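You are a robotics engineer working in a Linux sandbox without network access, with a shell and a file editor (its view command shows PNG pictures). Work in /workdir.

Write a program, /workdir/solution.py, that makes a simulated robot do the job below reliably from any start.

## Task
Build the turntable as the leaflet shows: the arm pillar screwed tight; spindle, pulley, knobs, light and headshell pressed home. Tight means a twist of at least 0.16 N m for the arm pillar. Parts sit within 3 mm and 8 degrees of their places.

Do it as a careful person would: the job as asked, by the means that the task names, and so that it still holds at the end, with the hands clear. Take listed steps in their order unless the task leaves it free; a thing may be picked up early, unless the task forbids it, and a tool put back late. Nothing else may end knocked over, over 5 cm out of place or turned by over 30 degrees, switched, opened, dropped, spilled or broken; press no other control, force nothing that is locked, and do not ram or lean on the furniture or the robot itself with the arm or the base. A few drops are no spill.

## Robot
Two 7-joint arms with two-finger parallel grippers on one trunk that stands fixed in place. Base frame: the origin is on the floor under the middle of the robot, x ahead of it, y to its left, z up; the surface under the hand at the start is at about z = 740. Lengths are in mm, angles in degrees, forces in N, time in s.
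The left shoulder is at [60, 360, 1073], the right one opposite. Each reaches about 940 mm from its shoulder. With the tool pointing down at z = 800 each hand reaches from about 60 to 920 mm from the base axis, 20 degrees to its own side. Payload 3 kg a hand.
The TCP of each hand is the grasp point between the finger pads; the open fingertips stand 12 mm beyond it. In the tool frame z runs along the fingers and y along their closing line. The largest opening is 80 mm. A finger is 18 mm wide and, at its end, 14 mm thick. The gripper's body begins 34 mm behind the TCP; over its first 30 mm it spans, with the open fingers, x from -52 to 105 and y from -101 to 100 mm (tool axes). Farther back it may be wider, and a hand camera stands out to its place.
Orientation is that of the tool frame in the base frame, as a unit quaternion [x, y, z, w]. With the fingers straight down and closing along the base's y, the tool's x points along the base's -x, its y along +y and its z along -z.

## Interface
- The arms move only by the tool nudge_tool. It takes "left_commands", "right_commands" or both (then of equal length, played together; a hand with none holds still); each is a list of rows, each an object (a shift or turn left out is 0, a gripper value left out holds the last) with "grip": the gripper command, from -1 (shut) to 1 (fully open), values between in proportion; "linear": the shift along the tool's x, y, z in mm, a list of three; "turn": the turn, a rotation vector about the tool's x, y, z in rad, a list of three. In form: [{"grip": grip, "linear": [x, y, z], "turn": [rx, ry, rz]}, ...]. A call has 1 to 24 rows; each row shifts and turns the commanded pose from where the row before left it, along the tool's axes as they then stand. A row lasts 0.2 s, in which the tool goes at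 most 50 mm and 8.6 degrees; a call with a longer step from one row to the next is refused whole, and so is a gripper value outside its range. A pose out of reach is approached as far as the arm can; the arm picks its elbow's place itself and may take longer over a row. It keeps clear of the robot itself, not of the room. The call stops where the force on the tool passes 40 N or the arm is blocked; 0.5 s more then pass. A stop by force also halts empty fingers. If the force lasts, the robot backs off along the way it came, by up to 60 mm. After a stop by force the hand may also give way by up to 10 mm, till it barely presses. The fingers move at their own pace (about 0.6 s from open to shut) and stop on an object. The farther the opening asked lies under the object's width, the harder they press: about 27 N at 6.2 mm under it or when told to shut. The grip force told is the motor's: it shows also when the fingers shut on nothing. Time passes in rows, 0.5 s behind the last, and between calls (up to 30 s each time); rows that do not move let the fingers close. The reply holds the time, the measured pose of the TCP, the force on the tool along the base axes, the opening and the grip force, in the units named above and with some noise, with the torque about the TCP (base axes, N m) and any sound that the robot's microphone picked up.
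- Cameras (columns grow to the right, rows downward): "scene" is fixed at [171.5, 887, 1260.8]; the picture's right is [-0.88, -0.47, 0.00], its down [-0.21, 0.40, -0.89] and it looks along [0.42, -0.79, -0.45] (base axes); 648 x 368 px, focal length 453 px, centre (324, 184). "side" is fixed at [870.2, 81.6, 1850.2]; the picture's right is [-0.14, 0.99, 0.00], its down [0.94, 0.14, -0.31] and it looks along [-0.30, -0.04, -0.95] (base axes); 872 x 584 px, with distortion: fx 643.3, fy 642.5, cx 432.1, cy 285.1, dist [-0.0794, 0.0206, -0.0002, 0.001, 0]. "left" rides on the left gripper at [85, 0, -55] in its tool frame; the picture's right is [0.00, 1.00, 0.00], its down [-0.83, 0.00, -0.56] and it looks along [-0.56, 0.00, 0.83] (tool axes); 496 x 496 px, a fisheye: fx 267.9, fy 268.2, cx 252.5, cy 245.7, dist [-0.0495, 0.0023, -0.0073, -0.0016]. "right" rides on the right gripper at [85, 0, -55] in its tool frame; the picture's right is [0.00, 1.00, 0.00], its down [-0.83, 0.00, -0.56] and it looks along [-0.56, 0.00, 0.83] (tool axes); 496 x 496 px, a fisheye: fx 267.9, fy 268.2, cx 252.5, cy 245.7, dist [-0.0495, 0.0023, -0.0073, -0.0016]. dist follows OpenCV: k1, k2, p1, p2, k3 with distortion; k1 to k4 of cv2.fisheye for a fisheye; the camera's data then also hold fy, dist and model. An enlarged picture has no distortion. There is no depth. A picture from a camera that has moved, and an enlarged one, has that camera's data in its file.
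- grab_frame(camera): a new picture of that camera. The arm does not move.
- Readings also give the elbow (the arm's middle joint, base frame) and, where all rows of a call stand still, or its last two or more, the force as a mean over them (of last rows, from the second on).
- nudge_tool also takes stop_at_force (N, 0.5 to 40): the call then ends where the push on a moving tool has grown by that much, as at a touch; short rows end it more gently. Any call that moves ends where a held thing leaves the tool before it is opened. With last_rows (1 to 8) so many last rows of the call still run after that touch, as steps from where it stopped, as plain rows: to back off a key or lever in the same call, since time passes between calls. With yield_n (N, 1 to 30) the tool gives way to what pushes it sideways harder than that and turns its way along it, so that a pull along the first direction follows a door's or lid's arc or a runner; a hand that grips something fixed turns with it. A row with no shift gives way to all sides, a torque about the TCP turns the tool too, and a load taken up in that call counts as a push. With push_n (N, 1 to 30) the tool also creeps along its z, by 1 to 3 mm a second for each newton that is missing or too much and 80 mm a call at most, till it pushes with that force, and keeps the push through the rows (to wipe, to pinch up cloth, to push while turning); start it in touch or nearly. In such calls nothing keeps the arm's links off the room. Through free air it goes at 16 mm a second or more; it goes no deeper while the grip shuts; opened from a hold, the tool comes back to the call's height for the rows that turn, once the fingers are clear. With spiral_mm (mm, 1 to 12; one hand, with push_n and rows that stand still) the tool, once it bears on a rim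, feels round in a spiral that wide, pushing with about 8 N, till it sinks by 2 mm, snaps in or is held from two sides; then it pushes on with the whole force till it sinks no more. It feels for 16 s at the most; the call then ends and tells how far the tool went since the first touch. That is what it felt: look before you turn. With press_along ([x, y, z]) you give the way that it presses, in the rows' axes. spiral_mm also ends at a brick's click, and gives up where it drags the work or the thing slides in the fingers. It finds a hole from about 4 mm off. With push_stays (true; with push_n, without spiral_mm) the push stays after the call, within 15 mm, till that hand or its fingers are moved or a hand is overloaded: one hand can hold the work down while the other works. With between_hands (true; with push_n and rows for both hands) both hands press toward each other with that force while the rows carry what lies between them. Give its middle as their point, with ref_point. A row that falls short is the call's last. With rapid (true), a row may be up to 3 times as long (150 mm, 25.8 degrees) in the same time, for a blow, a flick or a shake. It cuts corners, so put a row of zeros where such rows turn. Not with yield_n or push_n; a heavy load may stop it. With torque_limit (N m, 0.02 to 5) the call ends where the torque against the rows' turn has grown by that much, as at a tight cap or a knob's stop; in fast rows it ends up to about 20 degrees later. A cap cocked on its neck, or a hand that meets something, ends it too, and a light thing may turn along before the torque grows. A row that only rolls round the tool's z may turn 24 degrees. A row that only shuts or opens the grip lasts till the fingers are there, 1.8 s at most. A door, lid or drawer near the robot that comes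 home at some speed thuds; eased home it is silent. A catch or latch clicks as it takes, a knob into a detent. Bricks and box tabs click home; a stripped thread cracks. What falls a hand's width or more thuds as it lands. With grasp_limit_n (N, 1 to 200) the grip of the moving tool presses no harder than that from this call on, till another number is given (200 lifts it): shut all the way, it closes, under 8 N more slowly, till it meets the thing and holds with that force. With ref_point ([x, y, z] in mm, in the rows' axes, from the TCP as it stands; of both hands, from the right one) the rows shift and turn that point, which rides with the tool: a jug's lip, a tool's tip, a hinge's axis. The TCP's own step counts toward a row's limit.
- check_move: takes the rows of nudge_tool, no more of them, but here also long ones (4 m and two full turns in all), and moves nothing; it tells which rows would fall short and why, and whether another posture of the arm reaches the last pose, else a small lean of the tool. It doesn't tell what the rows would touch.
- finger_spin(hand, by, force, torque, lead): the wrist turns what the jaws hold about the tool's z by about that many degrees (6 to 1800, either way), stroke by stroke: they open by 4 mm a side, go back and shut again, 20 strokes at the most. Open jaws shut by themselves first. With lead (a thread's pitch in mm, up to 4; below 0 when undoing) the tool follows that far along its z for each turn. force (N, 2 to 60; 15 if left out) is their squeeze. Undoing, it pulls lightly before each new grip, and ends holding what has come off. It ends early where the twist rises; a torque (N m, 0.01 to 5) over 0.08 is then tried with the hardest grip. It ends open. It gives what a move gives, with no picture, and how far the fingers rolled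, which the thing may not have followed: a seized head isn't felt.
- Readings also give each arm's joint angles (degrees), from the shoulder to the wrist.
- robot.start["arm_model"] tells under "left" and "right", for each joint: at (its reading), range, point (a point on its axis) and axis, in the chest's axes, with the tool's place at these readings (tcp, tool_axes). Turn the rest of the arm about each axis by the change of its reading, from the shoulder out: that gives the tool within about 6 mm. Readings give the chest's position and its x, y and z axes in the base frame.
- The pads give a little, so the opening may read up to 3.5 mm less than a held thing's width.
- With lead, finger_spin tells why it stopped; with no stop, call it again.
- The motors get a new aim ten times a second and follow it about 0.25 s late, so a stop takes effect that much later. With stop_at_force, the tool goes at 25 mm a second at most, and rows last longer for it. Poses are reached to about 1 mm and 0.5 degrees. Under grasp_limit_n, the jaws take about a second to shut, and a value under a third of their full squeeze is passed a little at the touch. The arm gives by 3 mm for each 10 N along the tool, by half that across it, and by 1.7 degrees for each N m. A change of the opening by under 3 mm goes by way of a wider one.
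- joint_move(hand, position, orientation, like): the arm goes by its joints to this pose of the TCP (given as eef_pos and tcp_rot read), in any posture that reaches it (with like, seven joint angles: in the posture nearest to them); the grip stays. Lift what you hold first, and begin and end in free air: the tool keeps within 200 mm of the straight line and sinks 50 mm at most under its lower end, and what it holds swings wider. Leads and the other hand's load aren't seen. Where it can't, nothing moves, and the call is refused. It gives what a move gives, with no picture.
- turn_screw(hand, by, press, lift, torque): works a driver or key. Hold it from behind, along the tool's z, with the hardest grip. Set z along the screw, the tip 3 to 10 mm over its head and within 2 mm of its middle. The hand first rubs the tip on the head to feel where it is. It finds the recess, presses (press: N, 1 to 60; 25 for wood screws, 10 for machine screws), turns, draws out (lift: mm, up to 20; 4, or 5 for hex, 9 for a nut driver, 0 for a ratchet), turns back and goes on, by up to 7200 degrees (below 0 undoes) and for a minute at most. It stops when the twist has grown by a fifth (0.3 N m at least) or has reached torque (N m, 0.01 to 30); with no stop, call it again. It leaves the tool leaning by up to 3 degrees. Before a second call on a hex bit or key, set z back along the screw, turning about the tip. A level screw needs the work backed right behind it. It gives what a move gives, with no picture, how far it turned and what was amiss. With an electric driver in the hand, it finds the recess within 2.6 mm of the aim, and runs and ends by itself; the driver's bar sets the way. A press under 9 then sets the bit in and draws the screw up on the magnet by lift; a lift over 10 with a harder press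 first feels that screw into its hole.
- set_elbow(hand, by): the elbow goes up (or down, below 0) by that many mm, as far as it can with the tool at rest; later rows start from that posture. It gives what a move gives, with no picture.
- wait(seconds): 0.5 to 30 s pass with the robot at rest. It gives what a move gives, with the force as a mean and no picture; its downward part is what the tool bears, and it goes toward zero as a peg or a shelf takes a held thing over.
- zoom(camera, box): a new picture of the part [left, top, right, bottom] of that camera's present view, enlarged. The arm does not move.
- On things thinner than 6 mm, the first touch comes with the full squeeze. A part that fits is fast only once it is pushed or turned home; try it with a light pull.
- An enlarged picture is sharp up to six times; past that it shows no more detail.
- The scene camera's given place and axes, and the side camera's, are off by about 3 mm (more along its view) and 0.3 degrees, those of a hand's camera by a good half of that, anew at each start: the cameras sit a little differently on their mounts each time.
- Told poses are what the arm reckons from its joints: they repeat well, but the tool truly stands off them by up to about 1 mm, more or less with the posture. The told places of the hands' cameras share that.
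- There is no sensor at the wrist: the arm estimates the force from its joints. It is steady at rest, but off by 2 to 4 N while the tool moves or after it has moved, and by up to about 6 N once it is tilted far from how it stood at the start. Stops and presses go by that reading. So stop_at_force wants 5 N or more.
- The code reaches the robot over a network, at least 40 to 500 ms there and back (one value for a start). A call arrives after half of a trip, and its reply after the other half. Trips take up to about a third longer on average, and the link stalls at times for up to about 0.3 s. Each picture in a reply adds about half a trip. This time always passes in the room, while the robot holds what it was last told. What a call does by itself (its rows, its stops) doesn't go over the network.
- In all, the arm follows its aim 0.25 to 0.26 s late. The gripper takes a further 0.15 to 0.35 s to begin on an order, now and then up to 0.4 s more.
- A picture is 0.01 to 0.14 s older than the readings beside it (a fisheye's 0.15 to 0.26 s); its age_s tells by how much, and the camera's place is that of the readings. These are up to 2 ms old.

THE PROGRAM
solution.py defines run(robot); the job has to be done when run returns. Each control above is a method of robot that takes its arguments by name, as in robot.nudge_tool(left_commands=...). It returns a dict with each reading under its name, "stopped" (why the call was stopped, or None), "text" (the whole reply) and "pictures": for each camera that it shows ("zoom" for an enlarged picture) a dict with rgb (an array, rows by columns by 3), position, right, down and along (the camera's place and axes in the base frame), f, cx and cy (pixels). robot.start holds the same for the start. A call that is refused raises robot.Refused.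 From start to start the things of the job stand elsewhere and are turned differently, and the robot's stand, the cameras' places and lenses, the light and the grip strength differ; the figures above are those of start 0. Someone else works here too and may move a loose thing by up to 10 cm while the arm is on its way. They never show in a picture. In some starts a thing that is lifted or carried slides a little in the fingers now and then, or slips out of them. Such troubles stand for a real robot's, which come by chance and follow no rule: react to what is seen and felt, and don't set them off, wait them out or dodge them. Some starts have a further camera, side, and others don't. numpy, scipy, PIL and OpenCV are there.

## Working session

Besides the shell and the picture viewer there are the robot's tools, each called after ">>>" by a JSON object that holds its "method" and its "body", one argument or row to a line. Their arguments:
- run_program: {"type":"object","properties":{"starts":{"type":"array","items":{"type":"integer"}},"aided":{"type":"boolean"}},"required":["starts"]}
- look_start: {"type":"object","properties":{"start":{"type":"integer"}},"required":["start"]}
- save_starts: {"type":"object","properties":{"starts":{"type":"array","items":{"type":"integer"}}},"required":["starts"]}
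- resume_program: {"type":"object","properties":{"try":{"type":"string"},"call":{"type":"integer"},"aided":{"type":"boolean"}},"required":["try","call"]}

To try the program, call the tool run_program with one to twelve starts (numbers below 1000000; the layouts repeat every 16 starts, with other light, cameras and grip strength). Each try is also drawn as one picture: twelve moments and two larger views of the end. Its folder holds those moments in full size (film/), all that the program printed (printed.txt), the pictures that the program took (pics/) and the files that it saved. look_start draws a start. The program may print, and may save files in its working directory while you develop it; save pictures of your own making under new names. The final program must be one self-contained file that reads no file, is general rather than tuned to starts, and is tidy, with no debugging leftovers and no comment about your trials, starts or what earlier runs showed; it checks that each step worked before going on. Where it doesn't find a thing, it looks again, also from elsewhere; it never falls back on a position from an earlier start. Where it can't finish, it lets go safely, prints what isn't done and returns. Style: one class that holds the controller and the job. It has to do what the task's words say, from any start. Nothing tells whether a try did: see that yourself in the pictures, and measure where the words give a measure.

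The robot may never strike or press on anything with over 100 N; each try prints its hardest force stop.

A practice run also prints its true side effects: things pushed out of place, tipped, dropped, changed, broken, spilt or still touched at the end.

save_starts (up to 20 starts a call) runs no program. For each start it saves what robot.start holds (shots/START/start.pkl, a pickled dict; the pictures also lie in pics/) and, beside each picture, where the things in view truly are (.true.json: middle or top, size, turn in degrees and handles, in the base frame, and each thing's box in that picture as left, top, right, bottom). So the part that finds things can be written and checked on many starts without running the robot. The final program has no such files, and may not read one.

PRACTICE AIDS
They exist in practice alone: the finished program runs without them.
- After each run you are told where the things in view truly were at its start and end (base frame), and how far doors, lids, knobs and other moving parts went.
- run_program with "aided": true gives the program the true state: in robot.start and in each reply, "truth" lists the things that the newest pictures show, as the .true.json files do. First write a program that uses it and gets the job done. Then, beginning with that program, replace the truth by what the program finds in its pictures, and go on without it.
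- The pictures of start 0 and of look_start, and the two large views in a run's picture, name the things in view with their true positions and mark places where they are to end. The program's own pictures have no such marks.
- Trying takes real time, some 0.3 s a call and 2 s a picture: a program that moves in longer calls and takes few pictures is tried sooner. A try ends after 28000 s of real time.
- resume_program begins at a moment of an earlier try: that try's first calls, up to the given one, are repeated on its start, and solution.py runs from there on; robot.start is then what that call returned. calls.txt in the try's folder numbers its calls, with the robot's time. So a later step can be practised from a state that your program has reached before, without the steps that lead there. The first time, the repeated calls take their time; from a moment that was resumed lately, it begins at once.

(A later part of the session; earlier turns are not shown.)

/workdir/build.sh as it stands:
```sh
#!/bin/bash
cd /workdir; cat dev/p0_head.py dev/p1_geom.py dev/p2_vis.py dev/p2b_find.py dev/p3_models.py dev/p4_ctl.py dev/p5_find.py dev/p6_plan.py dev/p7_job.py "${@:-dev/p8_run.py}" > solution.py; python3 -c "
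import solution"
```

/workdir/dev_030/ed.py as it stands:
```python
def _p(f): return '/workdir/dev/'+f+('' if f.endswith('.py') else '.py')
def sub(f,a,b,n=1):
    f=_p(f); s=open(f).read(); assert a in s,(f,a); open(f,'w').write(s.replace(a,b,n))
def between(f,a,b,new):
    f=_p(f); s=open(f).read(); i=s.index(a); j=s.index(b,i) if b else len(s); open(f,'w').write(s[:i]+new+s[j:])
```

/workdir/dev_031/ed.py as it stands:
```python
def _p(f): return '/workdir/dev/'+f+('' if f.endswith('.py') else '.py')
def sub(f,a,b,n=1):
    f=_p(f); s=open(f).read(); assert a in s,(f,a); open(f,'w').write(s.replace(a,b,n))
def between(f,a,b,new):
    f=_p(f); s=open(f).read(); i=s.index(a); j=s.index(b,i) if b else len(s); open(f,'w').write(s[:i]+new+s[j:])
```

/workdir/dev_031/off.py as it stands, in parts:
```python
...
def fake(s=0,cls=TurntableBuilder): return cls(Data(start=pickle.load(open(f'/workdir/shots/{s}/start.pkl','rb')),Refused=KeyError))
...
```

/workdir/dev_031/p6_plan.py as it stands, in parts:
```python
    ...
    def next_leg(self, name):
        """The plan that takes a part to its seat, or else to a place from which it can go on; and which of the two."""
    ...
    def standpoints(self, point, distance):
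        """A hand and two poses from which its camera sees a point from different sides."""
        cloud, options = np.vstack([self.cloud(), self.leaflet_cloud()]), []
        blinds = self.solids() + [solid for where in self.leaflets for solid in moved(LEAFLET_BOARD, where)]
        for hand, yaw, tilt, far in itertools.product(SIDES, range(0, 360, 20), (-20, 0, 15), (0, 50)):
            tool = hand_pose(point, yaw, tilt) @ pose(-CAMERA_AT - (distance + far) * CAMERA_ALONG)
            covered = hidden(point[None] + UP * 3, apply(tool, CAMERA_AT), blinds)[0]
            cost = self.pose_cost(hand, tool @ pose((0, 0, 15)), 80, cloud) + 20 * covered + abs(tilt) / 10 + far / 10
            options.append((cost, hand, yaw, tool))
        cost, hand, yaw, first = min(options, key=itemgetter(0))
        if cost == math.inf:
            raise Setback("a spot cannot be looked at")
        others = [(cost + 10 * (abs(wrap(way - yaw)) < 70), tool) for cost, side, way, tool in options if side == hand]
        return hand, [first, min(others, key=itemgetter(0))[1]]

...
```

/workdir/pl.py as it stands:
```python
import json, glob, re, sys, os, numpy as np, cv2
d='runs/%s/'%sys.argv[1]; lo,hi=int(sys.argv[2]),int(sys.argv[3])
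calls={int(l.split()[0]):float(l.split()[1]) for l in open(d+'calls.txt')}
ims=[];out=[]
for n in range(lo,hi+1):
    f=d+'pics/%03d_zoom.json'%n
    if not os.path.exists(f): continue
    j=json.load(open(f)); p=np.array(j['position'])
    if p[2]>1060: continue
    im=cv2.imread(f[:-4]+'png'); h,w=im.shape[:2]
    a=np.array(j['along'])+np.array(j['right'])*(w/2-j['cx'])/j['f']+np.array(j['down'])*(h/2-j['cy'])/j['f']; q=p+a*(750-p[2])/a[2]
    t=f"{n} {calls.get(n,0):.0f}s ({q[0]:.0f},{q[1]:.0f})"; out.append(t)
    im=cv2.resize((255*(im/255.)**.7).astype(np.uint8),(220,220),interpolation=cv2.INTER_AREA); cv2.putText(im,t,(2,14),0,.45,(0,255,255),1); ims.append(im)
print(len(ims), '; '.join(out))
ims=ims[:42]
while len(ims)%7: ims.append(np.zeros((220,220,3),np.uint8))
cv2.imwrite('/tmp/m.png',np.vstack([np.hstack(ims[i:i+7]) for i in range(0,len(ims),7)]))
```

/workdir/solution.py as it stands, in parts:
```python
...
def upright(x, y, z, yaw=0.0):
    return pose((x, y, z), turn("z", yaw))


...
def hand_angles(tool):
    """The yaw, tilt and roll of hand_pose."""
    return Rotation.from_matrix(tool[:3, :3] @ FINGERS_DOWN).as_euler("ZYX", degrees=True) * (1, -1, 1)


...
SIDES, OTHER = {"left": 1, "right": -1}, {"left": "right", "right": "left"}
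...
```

>>> {"method": "run_program", "body": {
  "starts": [351,339,337,347,348]
}}

```text
start 351: the program ran to its end; ended at 1117 s after 631 calls; force stops 0; side effects: none; picture: runs/033_start351/film.png
truly, at the start (base frame, mm): turntable plinth middle [620.0, 10.0, 769.0], turned -90.0 degrees; idler wheel middle [658.0, 197.0, 747.0], turned -150.0 degrees; platter middle [566.0, 330.0, 760.0], turned -90.0 degrees; record weight middle [860.0, -268.0, 751.0], turned -86.0 degrees; arm rest middle [664.0, -206.0, 781.0], turned -92.0 degrees; tonearm middle [671.0, -266.0, 773.0], turned -92.0 degrees; counterweight middle [699.0, -368.0, 751.0], turned -89.0 degrees; spindle middle [465.0, -190.0, 776.0], turned 75.0 degrees; motor pulley middle [713.0, 393.0, 748.0], turned -125.0 degrees; arm pillar middle [447.0, -361.0, 766.0], turned -145.0 degrees; headshell middle [462.0, -278.0, 750.0], turned -122.0 degrees; stylus light middle [407.0, -37.0, 765.0], turned 40.0 degrees; volume knob middle [760.0, 89.0, 749.0], turned -148.0 degrees; pitch knob middle [739.0, 217.0, 749.0], turned 112.0 degrees; turntable parts holder middle [663.0, -236.0, 757.0], turned -92.0 degrees; leaflet middle [913.0, 46.0, 873.0], turned -92.0 degrees
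truly, at the end (base frame, mm): turntable plinth middle [619.0, 10.0, 769.0], turned -90.0 degrees; idler wheel middle [677.0, 79.0, 792.0], turned -112.0 degrees; platter middle [627.0, 50.0, 807.0], turned -116.0 degrees; record weight middle [627.0, 50.0, 838.0], turned -64.0 degrees; arm rest middle [602.0, -90.0, 805.0], turned -90.0 degrees; tonearm middle [646.0, -89.0, 831.0], turned -91.0 degrees; counterweight middle [704.0, -90.0, 832.0], turned -91.0 degrees; spindle middle [627.0, 50.0, 804.0], turned 89.0 degrees; motor pulley middle [652.0, 93.0, 792.0], turned -159.0 degrees; arm pillar middle [676.0, -90.0, 810.0], turned -123.0 degrees; headshell middle [557.0, -89.0, 827.0], turned -90.0 degrees; stylus light middle [530.0, -10.0, 799.0], turned 28.0 degrees; volume knob middle [540.0, 130.0, 793.0], turned 178.0 degrees; pitch knob middle [538.0, -52.0, 793.0], turned -2.0 degrees; yellow filter middle [535.0, 505.0, 748.0], turned -90.0 degrees; blue filter middle [535.0, 640.0, 748.0], turned -90.0 degrees
The turntable is built.

start 339: the program ran to its end; ended at 1734 s after 1019 calls; force stops 0; side effects: none; picture: runs/033_start339/film.png
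truly, at the start (base frame, mm): turntable plinth middle [595.0, 68.0, 769.0], turned -92.0 degrees; idler wheel middle [735.0, 431.0, 747.0], turned 2.0 degrees; platter middle [587.0, 340.0, 760.0], turned -85.0 degrees; record weight middle [411.0, -290.0, 751.0], turned -94.0 degrees; arm rest middle [565.0, -132.0, 781.0], turned -85.0 degrees; tonearm middle [579.0, -191.0, 773.0], turned -85.0 degrees; counterweight middle [616.0, -289.0, 751.0], turned -84.0 degrees; spindle middle [842.0, -366.0, 776.0], turned 132.0 degrees; motor pulley middle [765.0, 38.0, 748.0], turned 16.0 degrees; arm pillar middle [644.0, -384.0, 766.0], turned -12.0 degrees; headshell middle [556.0, -291.0, 750.0], turned -70.0 degrees; stylus light middle [508.0, -248.0, 765.0], turned 0.0 degrees; volume knob middle [785.0, 423.0, 749.0], turned 45.0 degrees; pitch knob middle [793.0, 302.0, 749.0], turned 26.0 degrees; turntable parts holder middle [567.0, -162.0, 757.0], turned -85.0 degrees; leaflet middle [909.0, 48.0, 873.0], turned -92.0 degrees
truly, at the end (base frame, mm): turntable plinth middle [593.0, 68.0, 769.0], turned -92.0 degrees; idler wheel middle [655.0, 134.0, 792.0], turned -34.0 degrees; platter middle [603.0, 107.0, 807.0], turned -102.0 degrees; record weight middle [603.0, 107.0, 838.0], turned -66.0 degrees; arm rest middle [572.0, -31.0, 805.0], turned -92.0 degrees; tonearm middle [617.0, -33.0, 831.0], turned -92.0 degrees; counterweight middle [675.0, -36.0, 832.0], turned -91.0 degrees; spindle middle [603.0, 107.0, 804.0], turned -172.0 degrees; motor pulley middle [630.0, 149.0, 792.0], turned -21.0 degrees; arm pillar middle [647.0, -35.0, 810.0], turned 20.0 degrees; headshell middle [527.0, -30.0, 827.0], turned -93.0 degrees; stylus light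 middle [504.0, 52.0, 800.0], turned 20.0 degrees; volume knob middle [520.0, 191.0, 793.0], turned 16.0 degrees; pitch knob middle [510.0, 9.0, 793.0], turned 173.0 degrees; yellow filter middle [535.0, 555.0, 748.0], turned -90.0 degrees; red filter middle [565.0, 620.0, 748.0], turned -90.0 degrees
Setback: the idler wheel has slipped from the left hand.
Setback: the pitch knob has slipped from the left hand.
Setback: the counterweight has slipped from the right hand.
Setback: the counterweight has slipped from the left hand.
The turntable is built.

start 337: the program ran to its end; ended at 912 s after 483 calls; force stops 0; side effects: none; picture: runs/033_start337/film.png
truly, at the start (base frame, mm): turntable plinth middle [554.0, -28.0, 769.0], turned -172.0 degrees; idler wheel middle [867.0, 294.0, 747.0], turned 41.0 degrees; platter middle [604.0, 226.0, 760.0], turned 93.0 degrees; record weight middle [762.0, -97.0, 751.0], turned 49.0 degrees; arm rest middle [666.0, -256.0, 781.0], turned -84.0 degrees; tonearm middle [682.0, -315.0, 773.0], turned -84.0 degrees; counterweight middle [475.0, -318.0, 751.0], turned -99.0 degrees; spindle middle [484.0, -257.0, 776.0], turned -20.0 degrees; motor pulley middle [731.0, 204.0, 748.0], turned -14.0 degrees; arm pillar middle [547.0, -432.0, 766.0], turned -127.0 degrees; headshell middle [449.0, -368.0, 750.0], turned -107.0 degrees; stylus light middle [780.0, -21.0, 765.0], turned -87.0 degrees; volume knob middle [815.0, 390.0, 749.0], turned -146.0 degrees; pitch knob middle [875.0, 220.0, 749.0], turned -6.0 degrees; turntable parts holder middle [669.0, -286.0, 757.0], turned -84.0 degrees; leaflet middle [914.0, -48.0, 873.0], turned -89.0 degrees
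truly, at the end (base frame, mm): turntable plinth middle [554.0, -28.0, 769.0], turned -172.0 degrees; idler wheel middle [631.0, -76.0, 792.0], turned -43.0 degrees; platter middle [604.0, 226.0, 760.0], turned 93.0 degrees; record weight middle [762.0, -97.0, 751.0], turned 49.0 degrees; arm rest middle [666.0, -256.0, 781.0], turned -84.0 degrees; tonearm middle [682.0, -315.0, 773.0], turned -84.0 degrees; counterweight middle [475.0, -318.0, 751.0], turned -99.0 degrees; spindle middle [595.0, -30.0, 804.0], turned 0.0 degrees; motor pulley middle [641.0, -48.0, 792.0], turned -33.0 degrees; arm pillar middle [547.0, -432.0, 766.0], turned -127.0 degrees; headshell middle [449.0, -368.0, 750.0], turned -107.0 degrees; stylus light middle [521.0, 58.0, 799.0], turned -26.0 degrees; volume knob middle [815.0, 390.0, 749.0], turned -146.0 degrees; pitch knob middle [942.0, 207.0, 749.0], turned -15.0 degrees; blue filter middle [535.0, 590.0, 748.0], turned -90.0 degrees; yellow filter middle [535.0, 455.0, 748.0], turned -90.0 degrees
Setback: the pitch knob is not where it was.
Setback: the pitch knob is not to be seen.
Setback: the pitch knob is not to be seen.
Setback: the pitch knob is not to be seen.
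Setback: the pitch knob is not to be seen.
Setback: the pitch knob is not to be seen.
Not fitted: pitch knob, volume knob, arm pillar, arm rest, platter, record weight, tonearm, headshell, counterweight.

start 347: the program ran to its end; ended at 944 s after 630 calls; force stops 0; side effects: none; picture: runs/033_start347/film.png
truly, at the start (base frame, mm): turntable plinth middle [586.0, 69.0, 769.0], turned -88.0 degrees; idler wheel middle [840.0, 348.0, 747.0], turned -115.0 degrees; platter middle [603.0, 315.0, 760.0], turned -90.0 degrees; record weight middle [465.0, -148.0, 751.0], turned 44.0 degrees; arm rest middle [646.0, -122.0, 781.0], turned -93.0 degrees; tonearm middle [652.0, -183.0, 773.0], turned -93.0 degrees; counterweight middle [706.0, -259.0, 751.0], turned -67.0 degrees; spindle middle [853.0, -283.0, 776.0], turned 132.0 degrees; motor pulley middle [741.0, 120.0, 748.0], turned -3.0 degrees; arm pillar middle [793.0, -354.0, 766.0], turned -172.0 degrees; headshell middle [549.0, -291.0, 750.0], turned -70.0 degrees; stylus light middle [385.0, -148.0, 765.0], turned -154.0 degrees; volume knob middle [710.0, 457.0, 749.0], turned -109.0 degrees; pitch knob middle [770.0, 268.0, 749.0], turned -174.0 degrees; turntable parts holder middle [644.0, -152.0, 757.0], turned -93.0 degrees; leaflet middle [895.0, -11.0, 873.0], turned -92.0 degrees
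truly, at the end (base frame, mm): turntable plinth middle [585.0, 70.0, 769.0], turned -88.0 degrees; idler wheel middle [641.0, 140.0, 792.0], turned -148.0 degrees; platter middle [592.0, 109.0, 807.0], turned -114.0 degrees; record weight middle [592.0, 110.0, 838.0], turned 59.0 degrees; arm rest middle [571.0, -31.0, 805.0], turned -88.0 degrees; tonearm middle [615.0, -29.0, 831.0], turned -88.0 degrees; counterweight middle [674.0, -27.0, 832.0], turned -88.0 degrees; spindle middle [592.0, 110.0, 804.0], turned 139.0 degrees; motor pulley middle [616.0, 154.0, 792.0], turned -51.0 degrees; arm pillar middle [646.0, -29.0, 810.0], turned -139.0 degrees; headshell middle [525.0, -33.0, 827.0], turned -88.0 degrees; stylus light middle [497.0, 47.0, 799.0], turned -139.0 degrees; volume knob middle [502.0, 187.0, 793.0], turned -134.0 degrees; pitch knob middle [506.0, 5.0, 793.0], turned 122.0 degrees; yellow filter middle [535.0, 555.0, 748.0], turned -90.0 degrees; red filter middle [565.0, 620.0, 748.0], turned -90.0 degrees
The turntable is built.

start 348: the program ran to its end; ended at 1645 s after 957 calls; force stops 0; side effects: none; picture: runs/033_start348/film.png
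truly, at the start (base frame, mm): turntable plinth middle [615.0, 72.0, 769.0], turned -7.0 degrees; idler wheel middle [816.0, 376.0, 747.0], turned 94.0 degrees; platter middle [520.0, 350.0, 760.0], turned -121.0 degrees; record weight middle [911.0, -316.0, 751.0], turned 108.0 degrees; arm rest middle [594.0, -131.0, 781.0], turned -109.0 degrees; tonearm middle [583.0, -190.0, 773.0], turned -109.0 degrees; counterweight middle [674.0, -317.0, 751.0], turned -91.0 degrees; spindle middle [896.0, -252.0, 776.0], turned -46.0 degrees; motor pulley middle [660.0, 267.0, 748.0], turned -83.0 degrees; arm pillar middle [560.0, -368.0, 766.0], turned -78.0 degrees; headshell middle [459.0, -277.0, 750.0], turned -78.0 degrees; stylus light middle [809.0, -334.0, 765.0], turned -80.0 degrees; volume knob middle [710.0, 345.0, 749.0], turned 89.0 degrees; pitch knob middle [669.0, 319.0, 749.0], turned 30.0 degrees; turntable parts holder middle [584.0, -159.0, 757.0], turned -109.0 degrees
truly, at the end (base frame, mm): turntable plinth middle [620.0, 97.0, 769.0], turned 0.0 degrees; idler wheel middle [551.0, 154.0, 792.0], turned 32.0 degrees; platter middle [581.0, 105.0, 807.0], turned -144.0 degrees; record weight middle [580.0, 104.0, 838.0], turned 165.0 degrees; arm rest middle [720.0, 80.0, 805.0], turned 180.0 degrees; tonearm middle [721.0, 125.0, 831.0], turned 0.0 degrees; counterweight middle [720.0, 183.0, 832.0], turned 1.0 degrees; spindle middle [580.0, 104.0, 804.0], turned -21.0 degrees; motor pulley middle [537.0, 129.0, 792.0], turned -98.0 degrees; arm pillar middle [720.0, 155.0, 810.0], turned 172.0 degrees; headshell middle [721.0, 35.0, 827.0], turned 1.0 degrees; stylus light middle [641.0, 8.0, 799.0], turned -38.0 degrees; volume knob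 middle [501.0, 17.0, 793.0], turned 33.0 degrees; pitch knob middle [683.0, 16.0, 793.0], turned -107.0 degrees; yellow filter middle [535.0, 555.0, 748.0], turned -90.0 degrees; red filter middle [565.0, 620.0, 748.0], turned -90.0 degrees
Setback: the arm pillar is not where it was.
Setback: the arm pillar does not sit in its seat.
Setback: the counterweight has slipped from the left hand.
The turntable is built.
```

```bash
cd /workdir && python3 pl.py 033_start337 215 600
```

```text
21 217 348s (789,-17); 219 350s (795,-14); 228 372s (820,-5); 230 373s (819,-7); 234 378s (530,92); 235 379s (527,81); 236 380s (561,252); 255 407s (530,101); 263 420s (875,222); 265 420s (875,220); 275 436s (881,213); 326 542s (568,523); 328 546s (568,523); 377 650s (565,523); 379 654s (566,525); 428 758s (567,526); 430 792s (567,527); 477 896s (562,526); 479 900s (563,526); 525 0s (568,525); 527 0s (568,525)
```

View /tmp/m.png

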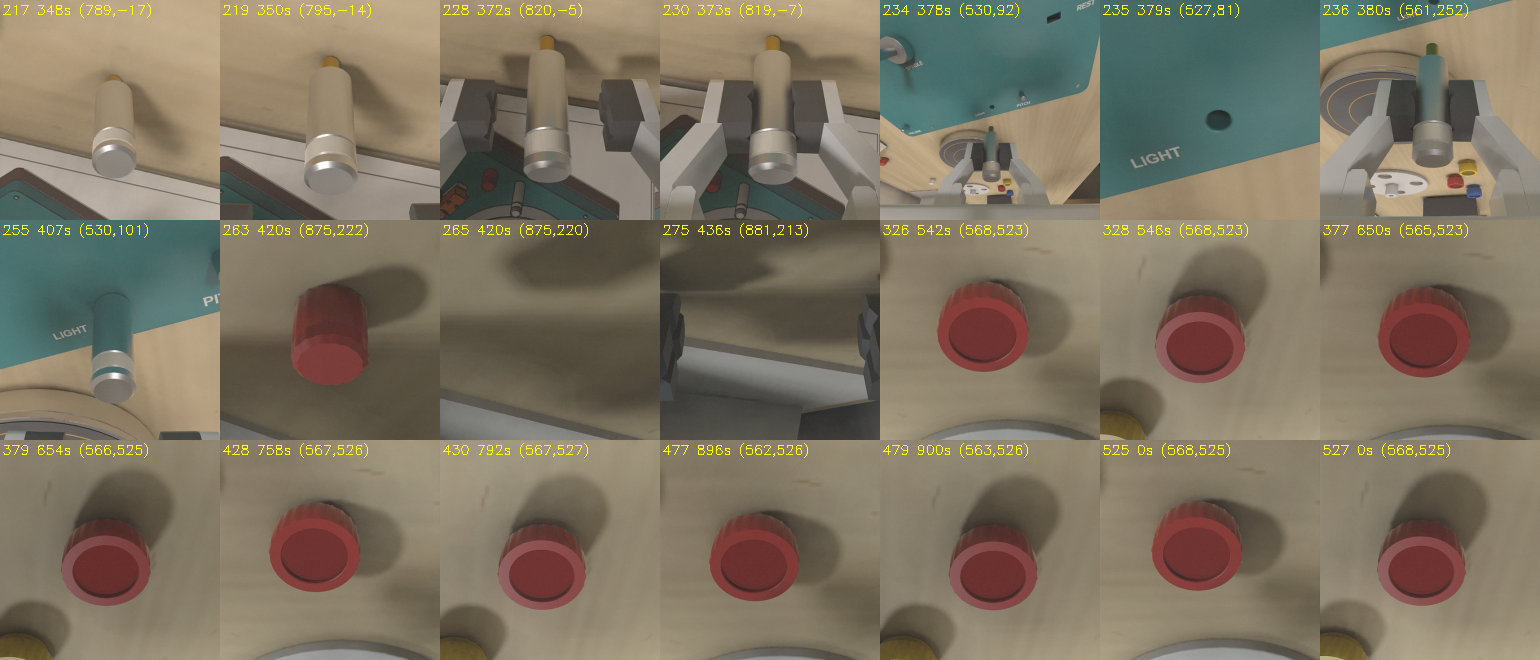

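View /workdir/runs/033_start337/film.png

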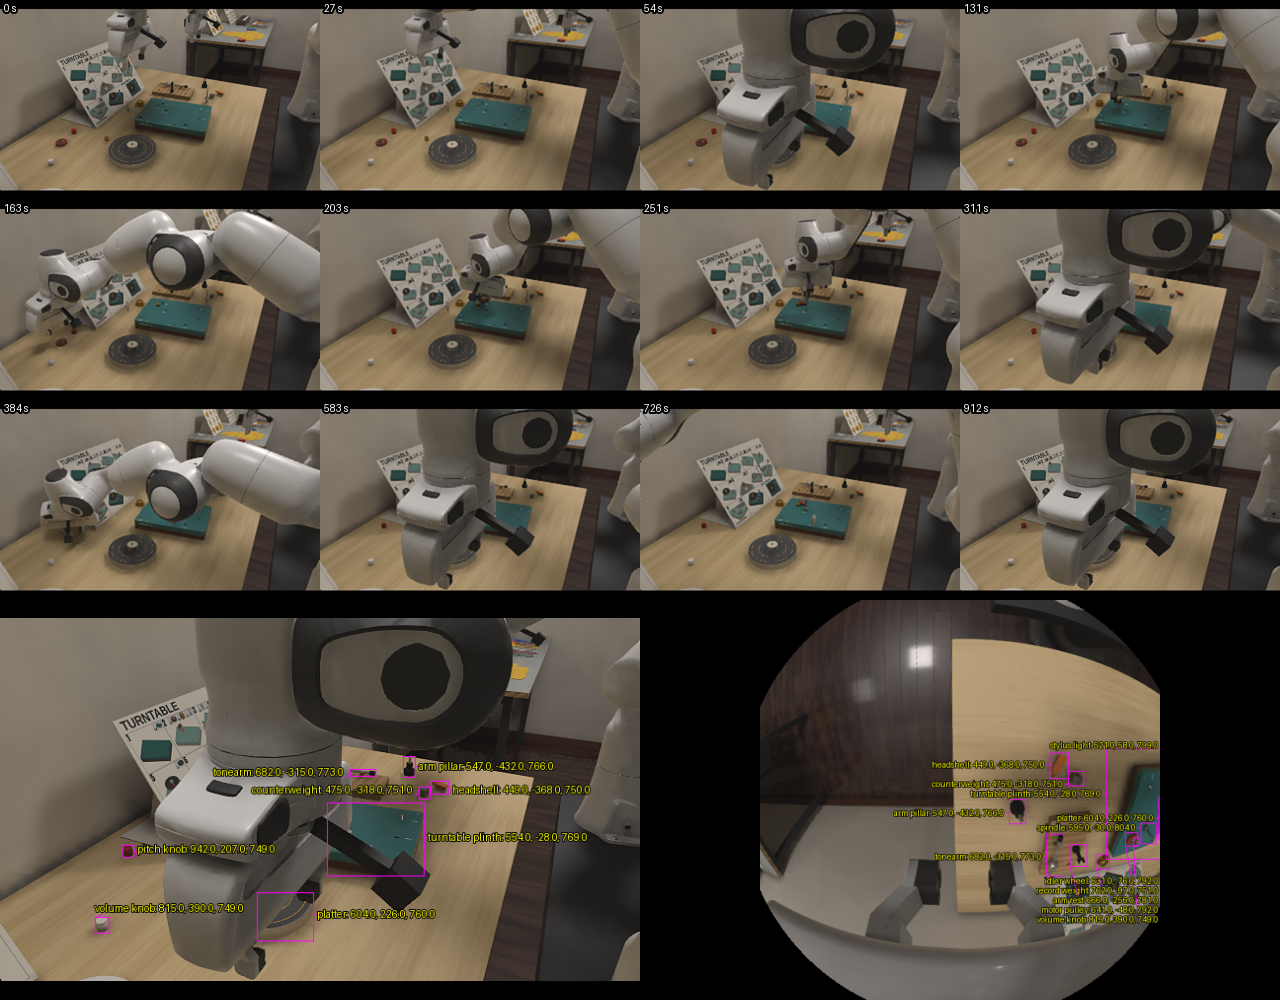

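```bash
cd /workdir/dev && cat > o22.py <<'E'
exec(open('/workdir/dev/o13.py').read().split("\nif __name__=='__main__'")[0])
import time
name='pitch knob'
b=fake(0); b.place={'plinth':upright(554,-28,784.1,-172)}; b.table_front=250; b.table_points=[np.array(p,float) for p in ((400,-350),(400,350),(850,350),(850,-350))]
b.leaflets=[upright(839,-49,740,-89)]
for p in ((942,207),(930,250),(950,-300),(900,220),(965,400)):
    try:
        h,ts=b.standpoints(np.array([*p,749.]),125+1.5*16); print(p,h,[np.round(hand_angles(t)) for t in ts])
    except Setback as e: print(p,e)
b.place[name]=upright(942,207,740)
t=time.time(); leg,final=b.next_leg(name)
print(round(leg.cost,1),final,leg.cost<math.inf and (leg.hand,np.round(hand_angles(leg.source@leg.grasp.hold)),np.round(hand_angles(leg.target@leg.grasp.hold))),round(time.time()-t,1))
E
timeout 60 python3 o22.py
cat > /tmp/e.py <<'E'
exec(open('/workdir/dev/ed.py').read())
sub('p6_plan.py','''        for hand, yaw, tilt, far in itertools.product(SIDES, range(0, 360, 20), (-20, 0, 15), (0, 50)):
''','''        for hand, yaw, tilt, far in itertools.product(SIDES, range(0, 360, 20), (-20, 0, 15, -35, -50), (0, 50, 110)):
''')
sub('p6_plan.py','''            options.append((cost, hand, yaw, tool))''','''            options.append((cost + 30 * (tilt < -20 or far > 50), hand, yaw, tool))''')
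sub('p6_plan.py','''        """A hand and two poses from which its camera sees a point from different sides."""''','''        """A hand and two poses from which its camera sees a point from different sides; from afar only if need be."""''')
E
python3 /tmp/e.py && cd .. && ./build.sh && cd dev && timeout 60 python3 o22.py; awk 'length>120' ../solution.py
```

```text
(942, 207) left [array([-20.,  15.,   0.]), array([-20.,  15.,   0.])]
(930, 250) left [array([-20.,  15.,   0.]), array([-20.,  15.,   0.])]
(950, -300) right [array([20., 15.,  0.]), array([20., 15.,  0.])]
(900, 220) left [array([-20.,  15.,   0.]), array([160., -20.,   0.])]
(965, 400) a spot cannot be looked at
inf True False 4.9
(942, 207) left [array([-20.,  15.,   0.]), array([-20.,  15.,   0.])]
(930, 250) left [array([-20.,  15.,   0.]), array([-20.,  15.,   0.])]
(950, -300) right [array([20., 15.,  0.]), array([20., 15.,  0.])]
(900, 220) left [array([-20.,  15.,   0.]), array([160., -20.,   0.])]
(965, 400) left [array([-160.,  -35.,    0.]), array([ 0., 15.,  0.])]
inf True False 4.8
```

```bash
cd /workdir && cp dev_031/p6_plan.py dev/p6_plan.py && ./build.sh && cmp solution.py final_032.py && echo same
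```

```text
same
```

>>> {"method": "run_program", "body": {
  "starts": [352,354,356,358,361]
}}

```text
start 352: the program ran to its end; ended at 4141 s after 1975 calls; force stops 1, the hardest at 40 N; side effects: none; picture: runs/034_start352/film.png
truly, at the start (base frame, mm): turntable plinth middle [535.0, 93.0, 769.0], turned -46.0 degrees; idler wheel middle [664.0, 411.0, 747.0], turned 103.0 degrees; platter middle [484.0, 367.0, 760.0], turned 1.0 degrees; record weight middle [902.0, -217.0, 751.0], turned -22.0 degrees; arm rest middle [636.0, -158.0, 781.0], turned -88.0 degrees; tonearm middle [648.0, -218.0, 773.0], turned -88.0 degrees; counterweight middle [653.0, -279.0, 751.0], turned -81.0 degrees; spindle middle [753.0, 46.0, 776.0], turned -27.0 degrees; motor pulley middle [821.0, 356.0, 748.0], turned 66.0 degrees; arm pillar middle [822.0, -265.0, 766.0], turned -86.0 degrees; headshell middle [468.0, -278.0, 750.0], turned -92.0 degrees; stylus light middle [377.0, -266.0, 765.0], turned 149.0 degrees; volume knob middle [535.0, 486.0, 749.0], turned 21.0 degrees; pitch knob middle [739.0, 141.0, 749.0], turned -165.0 degrees; turntable parts holder middle [638.0, -188.0, 757.0], turned -88.0 degrees; leaflet middle [906.0, 58.0, 873.0], turned -88.0 degrees
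truly, at the end (base frame, mm): turntable plinth middle [535.0, 92.0, 769.0], turned -46.0 degrees; idler wheel middle [529.0, 182.0, 792.0], turned 104.0 degrees; platter middle [512.0, 126.0, 807.0], turned -21.0 degrees; record weight middle [512.0, 126.0, 838.0], turned -16.0 degrees; arm rest middle [592.0, 8.0, 805.0], turned -46.0 degrees; tonearm middle [706.0, 331.0, 752.0], turned -138.0 degrees; counterweight middle [653.0, -279.0, 751.0], turned -81.0 degrees; spindle middle [512.0, 126.0, 804.0], turned -58.0 degrees; motor pulley middle [501.0, 175.0, 792.0], turned 83.0 degrees; arm pillar middle [646.0, 60.0, 810.0], turned -58.0 degrees; headshell middle [468.0, -278.0, 750.0], turned -92.0 degrees; stylus light middle [484.0, 16.0, 799.0], turned 166.0 degrees; volume knob middle [395.0, 124.0, 793.0], turned -66.0 degrees; pitch knob middle [519.0, -9.0, 793.0], turned 142.0 degrees; yellow filter middle [535.0, 555.0, 748.0], turned -90.0 degrees; red filter middle [565.0, 620.0, 748.0], turned -90.0 degrees
Setback: the stylus light has slipped from the right hand.
Setback: the right hand did not get where it should: it fell short.
Setback: the right hand did not get where it should: it fell short.
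Setback: the right hand did not get where it should: it fell short.
Setback: the record weight has slipped from the right hand.
Setback: the tonearm has slipped from the right hand.
Setback: there is no way to take the tonearm to its seat.
Setback: the left hand did not get where it should: it fell short.
Setback: the left hand did not get where it should: it fell short.
Setback: the tonearm has slipped from the left hand.
Not fitted: tonearm, headshell, counterweight.

start 354: the program ran to its end; ended at 1187 s after 694 calls; force stops 0; side effects: none; picture: runs/034_start354/film.png
truly, at the start (base frame, mm): turntable plinth middle [552.0, 80.0, 769.0], turned 174.0 degrees; idler wheel middle [750.0, 322.0, 747.0], turned -86.0 degrees; platter middle [624.0, 304.0, 760.0], turned 175.0 degrees; record weight middle [849.0, -265.0, 751.0], turned -128.0 degrees; arm rest middle [677.0, -145.0, 781.0], turned -101.0 degrees; tonearm middle [674.0, -206.0, 773.0], turned -101.0 degrees; counterweight middle [602.0, -280.0, 751.0], turned -94.0 degrees; spindle middle [748.0, -127.0, 780.0], turned 179.0 degrees; motor pulley middle [807.0, 355.0, 748.0], turned 46.0 degrees; arm pillar middle [430.0, -319.0, 766.0], turned 38.0 degrees; headshell middle [636.0, -332.0, 750.0], turned -88.0 degrees; stylus light middle [431.0, -219.0, 765.0], turned 65.0 degrees; volume knob middle [612.0, 462.0, 749.0], turned 26.0 degrees; pitch knob middle [672.0, 478.0, 749.0], turned 82.0 degrees; leaflet middle [903.0, 80.0, 873.0], turned -93.0 degrees; turntable parts holder middle [671.0, -175.0, 757.0], turned -101.0 degrees
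truly, at the end (base frame, mm): turntable plinth middle [551.0, 80.0, 769.0], turned 174.0 degrees; idler wheel middle [614.0, 14.0, 792.0], turned -175.0 degrees; platter middle [590.0, 68.0, 807.0], turned 162.0 degrees; record weight middle [590.0, 68.0, 838.0], turned -83.0 degrees; arm rest middle [453.0, 108.0, 805.0], turned -6.0 degrees; tonearm middle [449.0, 63.0, 831.0], turned 174.0 degrees; counterweight middle [442.0, 5.0, 832.0], turned -6.0 degrees; spindle middle [590.0, 68.0, 804.0], turned -164.0 degrees; motor pulley middle [630.0, 38.0, 792.0], turned -45.0 degrees; arm pillar middle [446.0, 33.0, 810.0], turned 62.0 degrees; headshell middle [458.0, 152.0, 827.0], turned 174.0 degrees; stylus light middle [541.0, 170.0, 800.0], turned 104.0 degrees; volume knob middle [679.0, 146.0, 793.0], turned 24.0 degrees; pitch knob middle [498.0, 167.0, 793.0], turned 80.0 degrees; yellow filter middle [535.0, 555.0, 748.0], turned -90.0 degrees; red filter middle [565.0, 620.0, 748.0], turned -90.0 degrees
Setback: the motor pulley is not where it was.
The turntable is built.

start 356: the program ran to its end; ended at 1478 s after 951 calls; force stops 0; side effects: none; picture: runs/034_start356/film.png
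truly, at the start (base frame, mm): turntable plinth middle [580.0, 200.0, 769.0], turned 156.0 degrees; idler wheel middle [811.0, 311.0, 747.0], turned -5.0 degrees; platter middle [606.0, 481.0, 760.0], turned -96.0 degrees; record weight middle [680.0, -265.0, 751.0], turned 58.0 degrees; arm rest middle [743.0, -28.0, 781.0], turned -102.0 degrees; tonearm middle [740.0, -89.0, 773.0], turned -102.0 degrees; counterweight middle [592.0, -126.0, 751.0], turned -83.0 degrees; spindle middle [921.0, -84.0, 776.0], turned -146.0 degrees; motor pulley middle [780.0, 78.0, 748.0], turned -19.0 degrees; arm pillar middle [517.0, -69.0, 766.0], turned -25.0 degrees; headshell middle [599.0, -214.0, 750.0], turned -106.0 degrees; stylus light middle [586.0, -262.0, 765.0], turned 65.0 degrees; volume knob middle [845.0, 218.0, 749.0], turned -75.0 degrees; pitch knob middle [813.0, 488.0, 749.0], turned 108.0 degrees; turntable parts holder middle [737.0, -58.0, 757.0], turned -102.0 degrees; yellow filter middle [635.0, 655.0, 748.0], turned -90.0 degrees
truly, at the end (base frame, mm): turntable plinth middle [580.0, 200.0, 769.0], turned 156.0 degrees; idler wheel middle [619.0, 119.0, 792.0], turned -120.0 degrees; platter middle [613.0, 176.0, 807.0], turned -133.0 degrees; record weight middle [614.0, 176.0, 838.0], turned 94.0 degrees; arm rest middle [495.0, 256.0, 805.0], turned -24.0 degrees; tonearm middle [477.0, 216.0, 831.0], turned 156.0 degrees; counterweight middle [454.0, 163.0, 832.0], turned -24.0 degrees; spindle middle [613.0, 176.0, 804.0], turned 179.0 degrees; motor pulley middle [643.0, 136.0, 792.0], turned 26.0 degrees; arm pillar middle [465.0, 187.0, 810.0], turned -3.0 degrees; headshell middle [513.0, 297.0, 827.0], turned 156.0 degrees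; stylus light middle [598.0, 289.0, 799.0], turned 93.0 degrees; volume knob middle [722.0, 224.0, 793.0], turned -70.0 degrees; pitch knob middle [556.0, 299.0, 793.0], turned 103.0 degrees; yellow filter middle [635.0, 655.0, 748.0], turned -90.0 degrees; red filter middle [665.0, 720.0, 748.0], turned -90.0 degrees
Setback: the pitch knob has slipped from the left hand.
Setback: the arm pillar has slipped from the left hand.
Setback: the platter has slipped from the left hand.
The turntable is built.

start 358: the program ran to its end; ended at 1211 s after 583 calls; force stops 0; side effects: none; picture: runs/034_start358/film.png
truly, at the start (base frame, mm): turntable plinth middle [561.0, 80.0, 769.0], turned 171.0 degrees; idler wheel middle [769.0, 182.0, 747.0], turned -32.0 degrees; platter middle [585.0, 341.0, 760.0], turned 70.0 degrees; record weight middle [375.0, -113.0, 751.0], turned -83.0 degrees; arm rest middle [639.0, -118.0, 781.0], turned -76.0 degrees; tonearm middle [663.0, -173.0, 773.0], turned -76.0 degrees; counterweight middle [625.0, -256.0, 751.0], turned -126.0 degrees; spindle middle [458.0, -289.0, 776.0], turned -174.0 degrees; motor pulley middle [744.0, 367.0, 748.0], turned 56.0 degrees; arm pillar middle [723.0, -274.0, 766.0], turned 16.0 degrees; headshell middle [584.0, -316.0, 750.0], turned -58.0 degrees; stylus light middle [498.0, -277.0, 765.0], turned 116.0 degrees; volume knob middle [907.0, 315.0, 749.0], turned 79.0 degrees; pitch knob middle [737.0, 410.0, 749.0], turned -82.0 degrees; turntable parts holder middle [647.0, -147.0, 757.0], turned -76.0 degrees
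truly, at the end (base frame, mm): turntable plinth middle [561.0, 80.0, 769.0], turned 171.0 degrees; idler wheel middle [619.0, 11.0, 792.0], turned -132.0 degrees; platter middle [585.0, 341.0, 760.0], turned 70.0 degrees; record weight middle [375.0, -113.0, 751.0], turned -83.0 degrees; arm rest middle [639.0, -118.0, 781.0], turned -76.0 degrees; tonearm middle [663.0, -173.0, 773.0], turned -76.0 degrees; counterweight middle [625.0, -256.0, 751.0], turned -126.0 degrees; spindle middle [460.0, -180.0, 751.0], turned -60.0 degrees; motor pulley middle [637.0, 34.0, 792.0], turned 2.0 degrees; arm pillar middle [723.0, -274.0, 766.0], turned 16.0 degrees; headshell middle [584.0, -316.0, 750.0], turned -58.0 degrees; stylus light middle [498.0, -277.0, 765.0], turned 116.0 degrees; volume knob middle [907.0, 315.0, 749.0], turned 79.0 degrees; pitch knob middle [737.0, 410.0, 749.0], turned -82.0 degrees; yellow filter middle [535.0, 555.0, 748.0], turned -90.0 degrees; red filter middle [565.0, 620.0, 748.0], turned -90.0 degrees
Setback: the spindle has slipped from the right hand.
Setback: the spindle is not in the hand.
Setback: the spindle is not in the hand.
Setback: the spindle is not in the hand.
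Setback: the spindle is not in the hand.
Setback: the left hand did not get where it should: it fell short.
Setback: the left hand did not get where it should: it fell short.
Setback: the left hand did not get where it should: it fell short.
Setback: the left hand did not get where it should: it fell short.
Setback: the left hand did not get where it should: it fell short.
Not fitted: spindle, stylus light, pitch knob, volume knob, arm pillar, arm rest, platter, record weight, tonearm, headshell, counterweight.

start 361: the program ran to its end; ended at 1235 s after 657 calls; force stops 0; side effects: none; picture: runs/034_start361/film.png
truly, at the start (base frame, mm): turntable plinth middle [655.0, 87.0, 769.0], turned -82.0 degrees; idler wheel middle [739.0, 432.0, 747.0], turned -176.0 degrees; platter middle [545.0, 392.0, 760.0], turned -117.0 degrees; record weight middle [932.0, -210.0, 751.0], turned -51.0 degrees; arm rest middle [536.0, -117.0, 781.0], turned -87.0 degrees; tonearm middle [549.0, -176.0, 773.0], turned -87.0 degrees; counterweight middle [705.0, -235.0, 751.0], turned -68.0 degrees; spindle middle [436.0, 80.0, 776.0], turned 74.0 degrees; motor pulley middle [694.0, 272.0, 748.0], turned -24.0 degrees; arm pillar middle [747.0, -308.0, 766.0], turned -72.0 degrees; headshell middle [575.0, -244.0, 750.0], turned -108.0 degrees; stylus light middle [512.0, -278.0, 765.0], turned 2.0 degrees; volume knob middle [683.0, 384.0, 749.0], turned 161.0 degrees; pitch knob middle [751.0, 334.0, 749.0], turned 66.0 degrees; turntable parts holder middle [537.0, -147.0, 757.0], turned -87.0 degrees; leaflet middle [904.0, 68.0, 873.0], turned -92.0 degrees
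truly, at the end (base frame, mm): turntable plinth middle [654.0, 87.0, 769.0], turned -82.0 degrees; idler wheel middle [702.0, 163.0, 792.0], turned 159.0 degrees; platter middle [656.0, 127.0, 807.0], turned -142.0 degrees; record weight middle [657.0, 127.0, 838.0], turned -141.0 degrees; arm rest middle [652.0, -15.0, 805.0], turned -82.0 degrees; tonearm middle [696.0, -9.0, 831.0], turned -81.0 degrees; counterweight middle [754.0, 1.0, 832.0], turned -80.0 degrees; spindle middle [657.0, 128.0, 804.0], turned 88.0 degrees; motor pulley middle [675.0, 174.0, 792.0], turned 22.0 degrees; arm pillar middle [726.0, -4.0, 810.0], turned -43.0 degrees; headshell middle [608.0, -23.0, 828.0], turned -82.0 degrees; stylus light middle [569.0, 54.0, 799.0], turned 23.0 degrees; volume knob middle [559.0, 194.0, 793.0], turned 142.0 degrees; pitch knob middle [583.0, 14.0, 793.0], turned 57.0 degrees; yellow filter middle [535.0, 555.0, 748.0], turned -90.0 degrees; red filter middle [565.0, 620.0, 748.0], turned -90.0 degrees
The turntable is built.
```

```bash
cd /workdir && cmp solution.py final_032.py && echo same
```

```text
same
```

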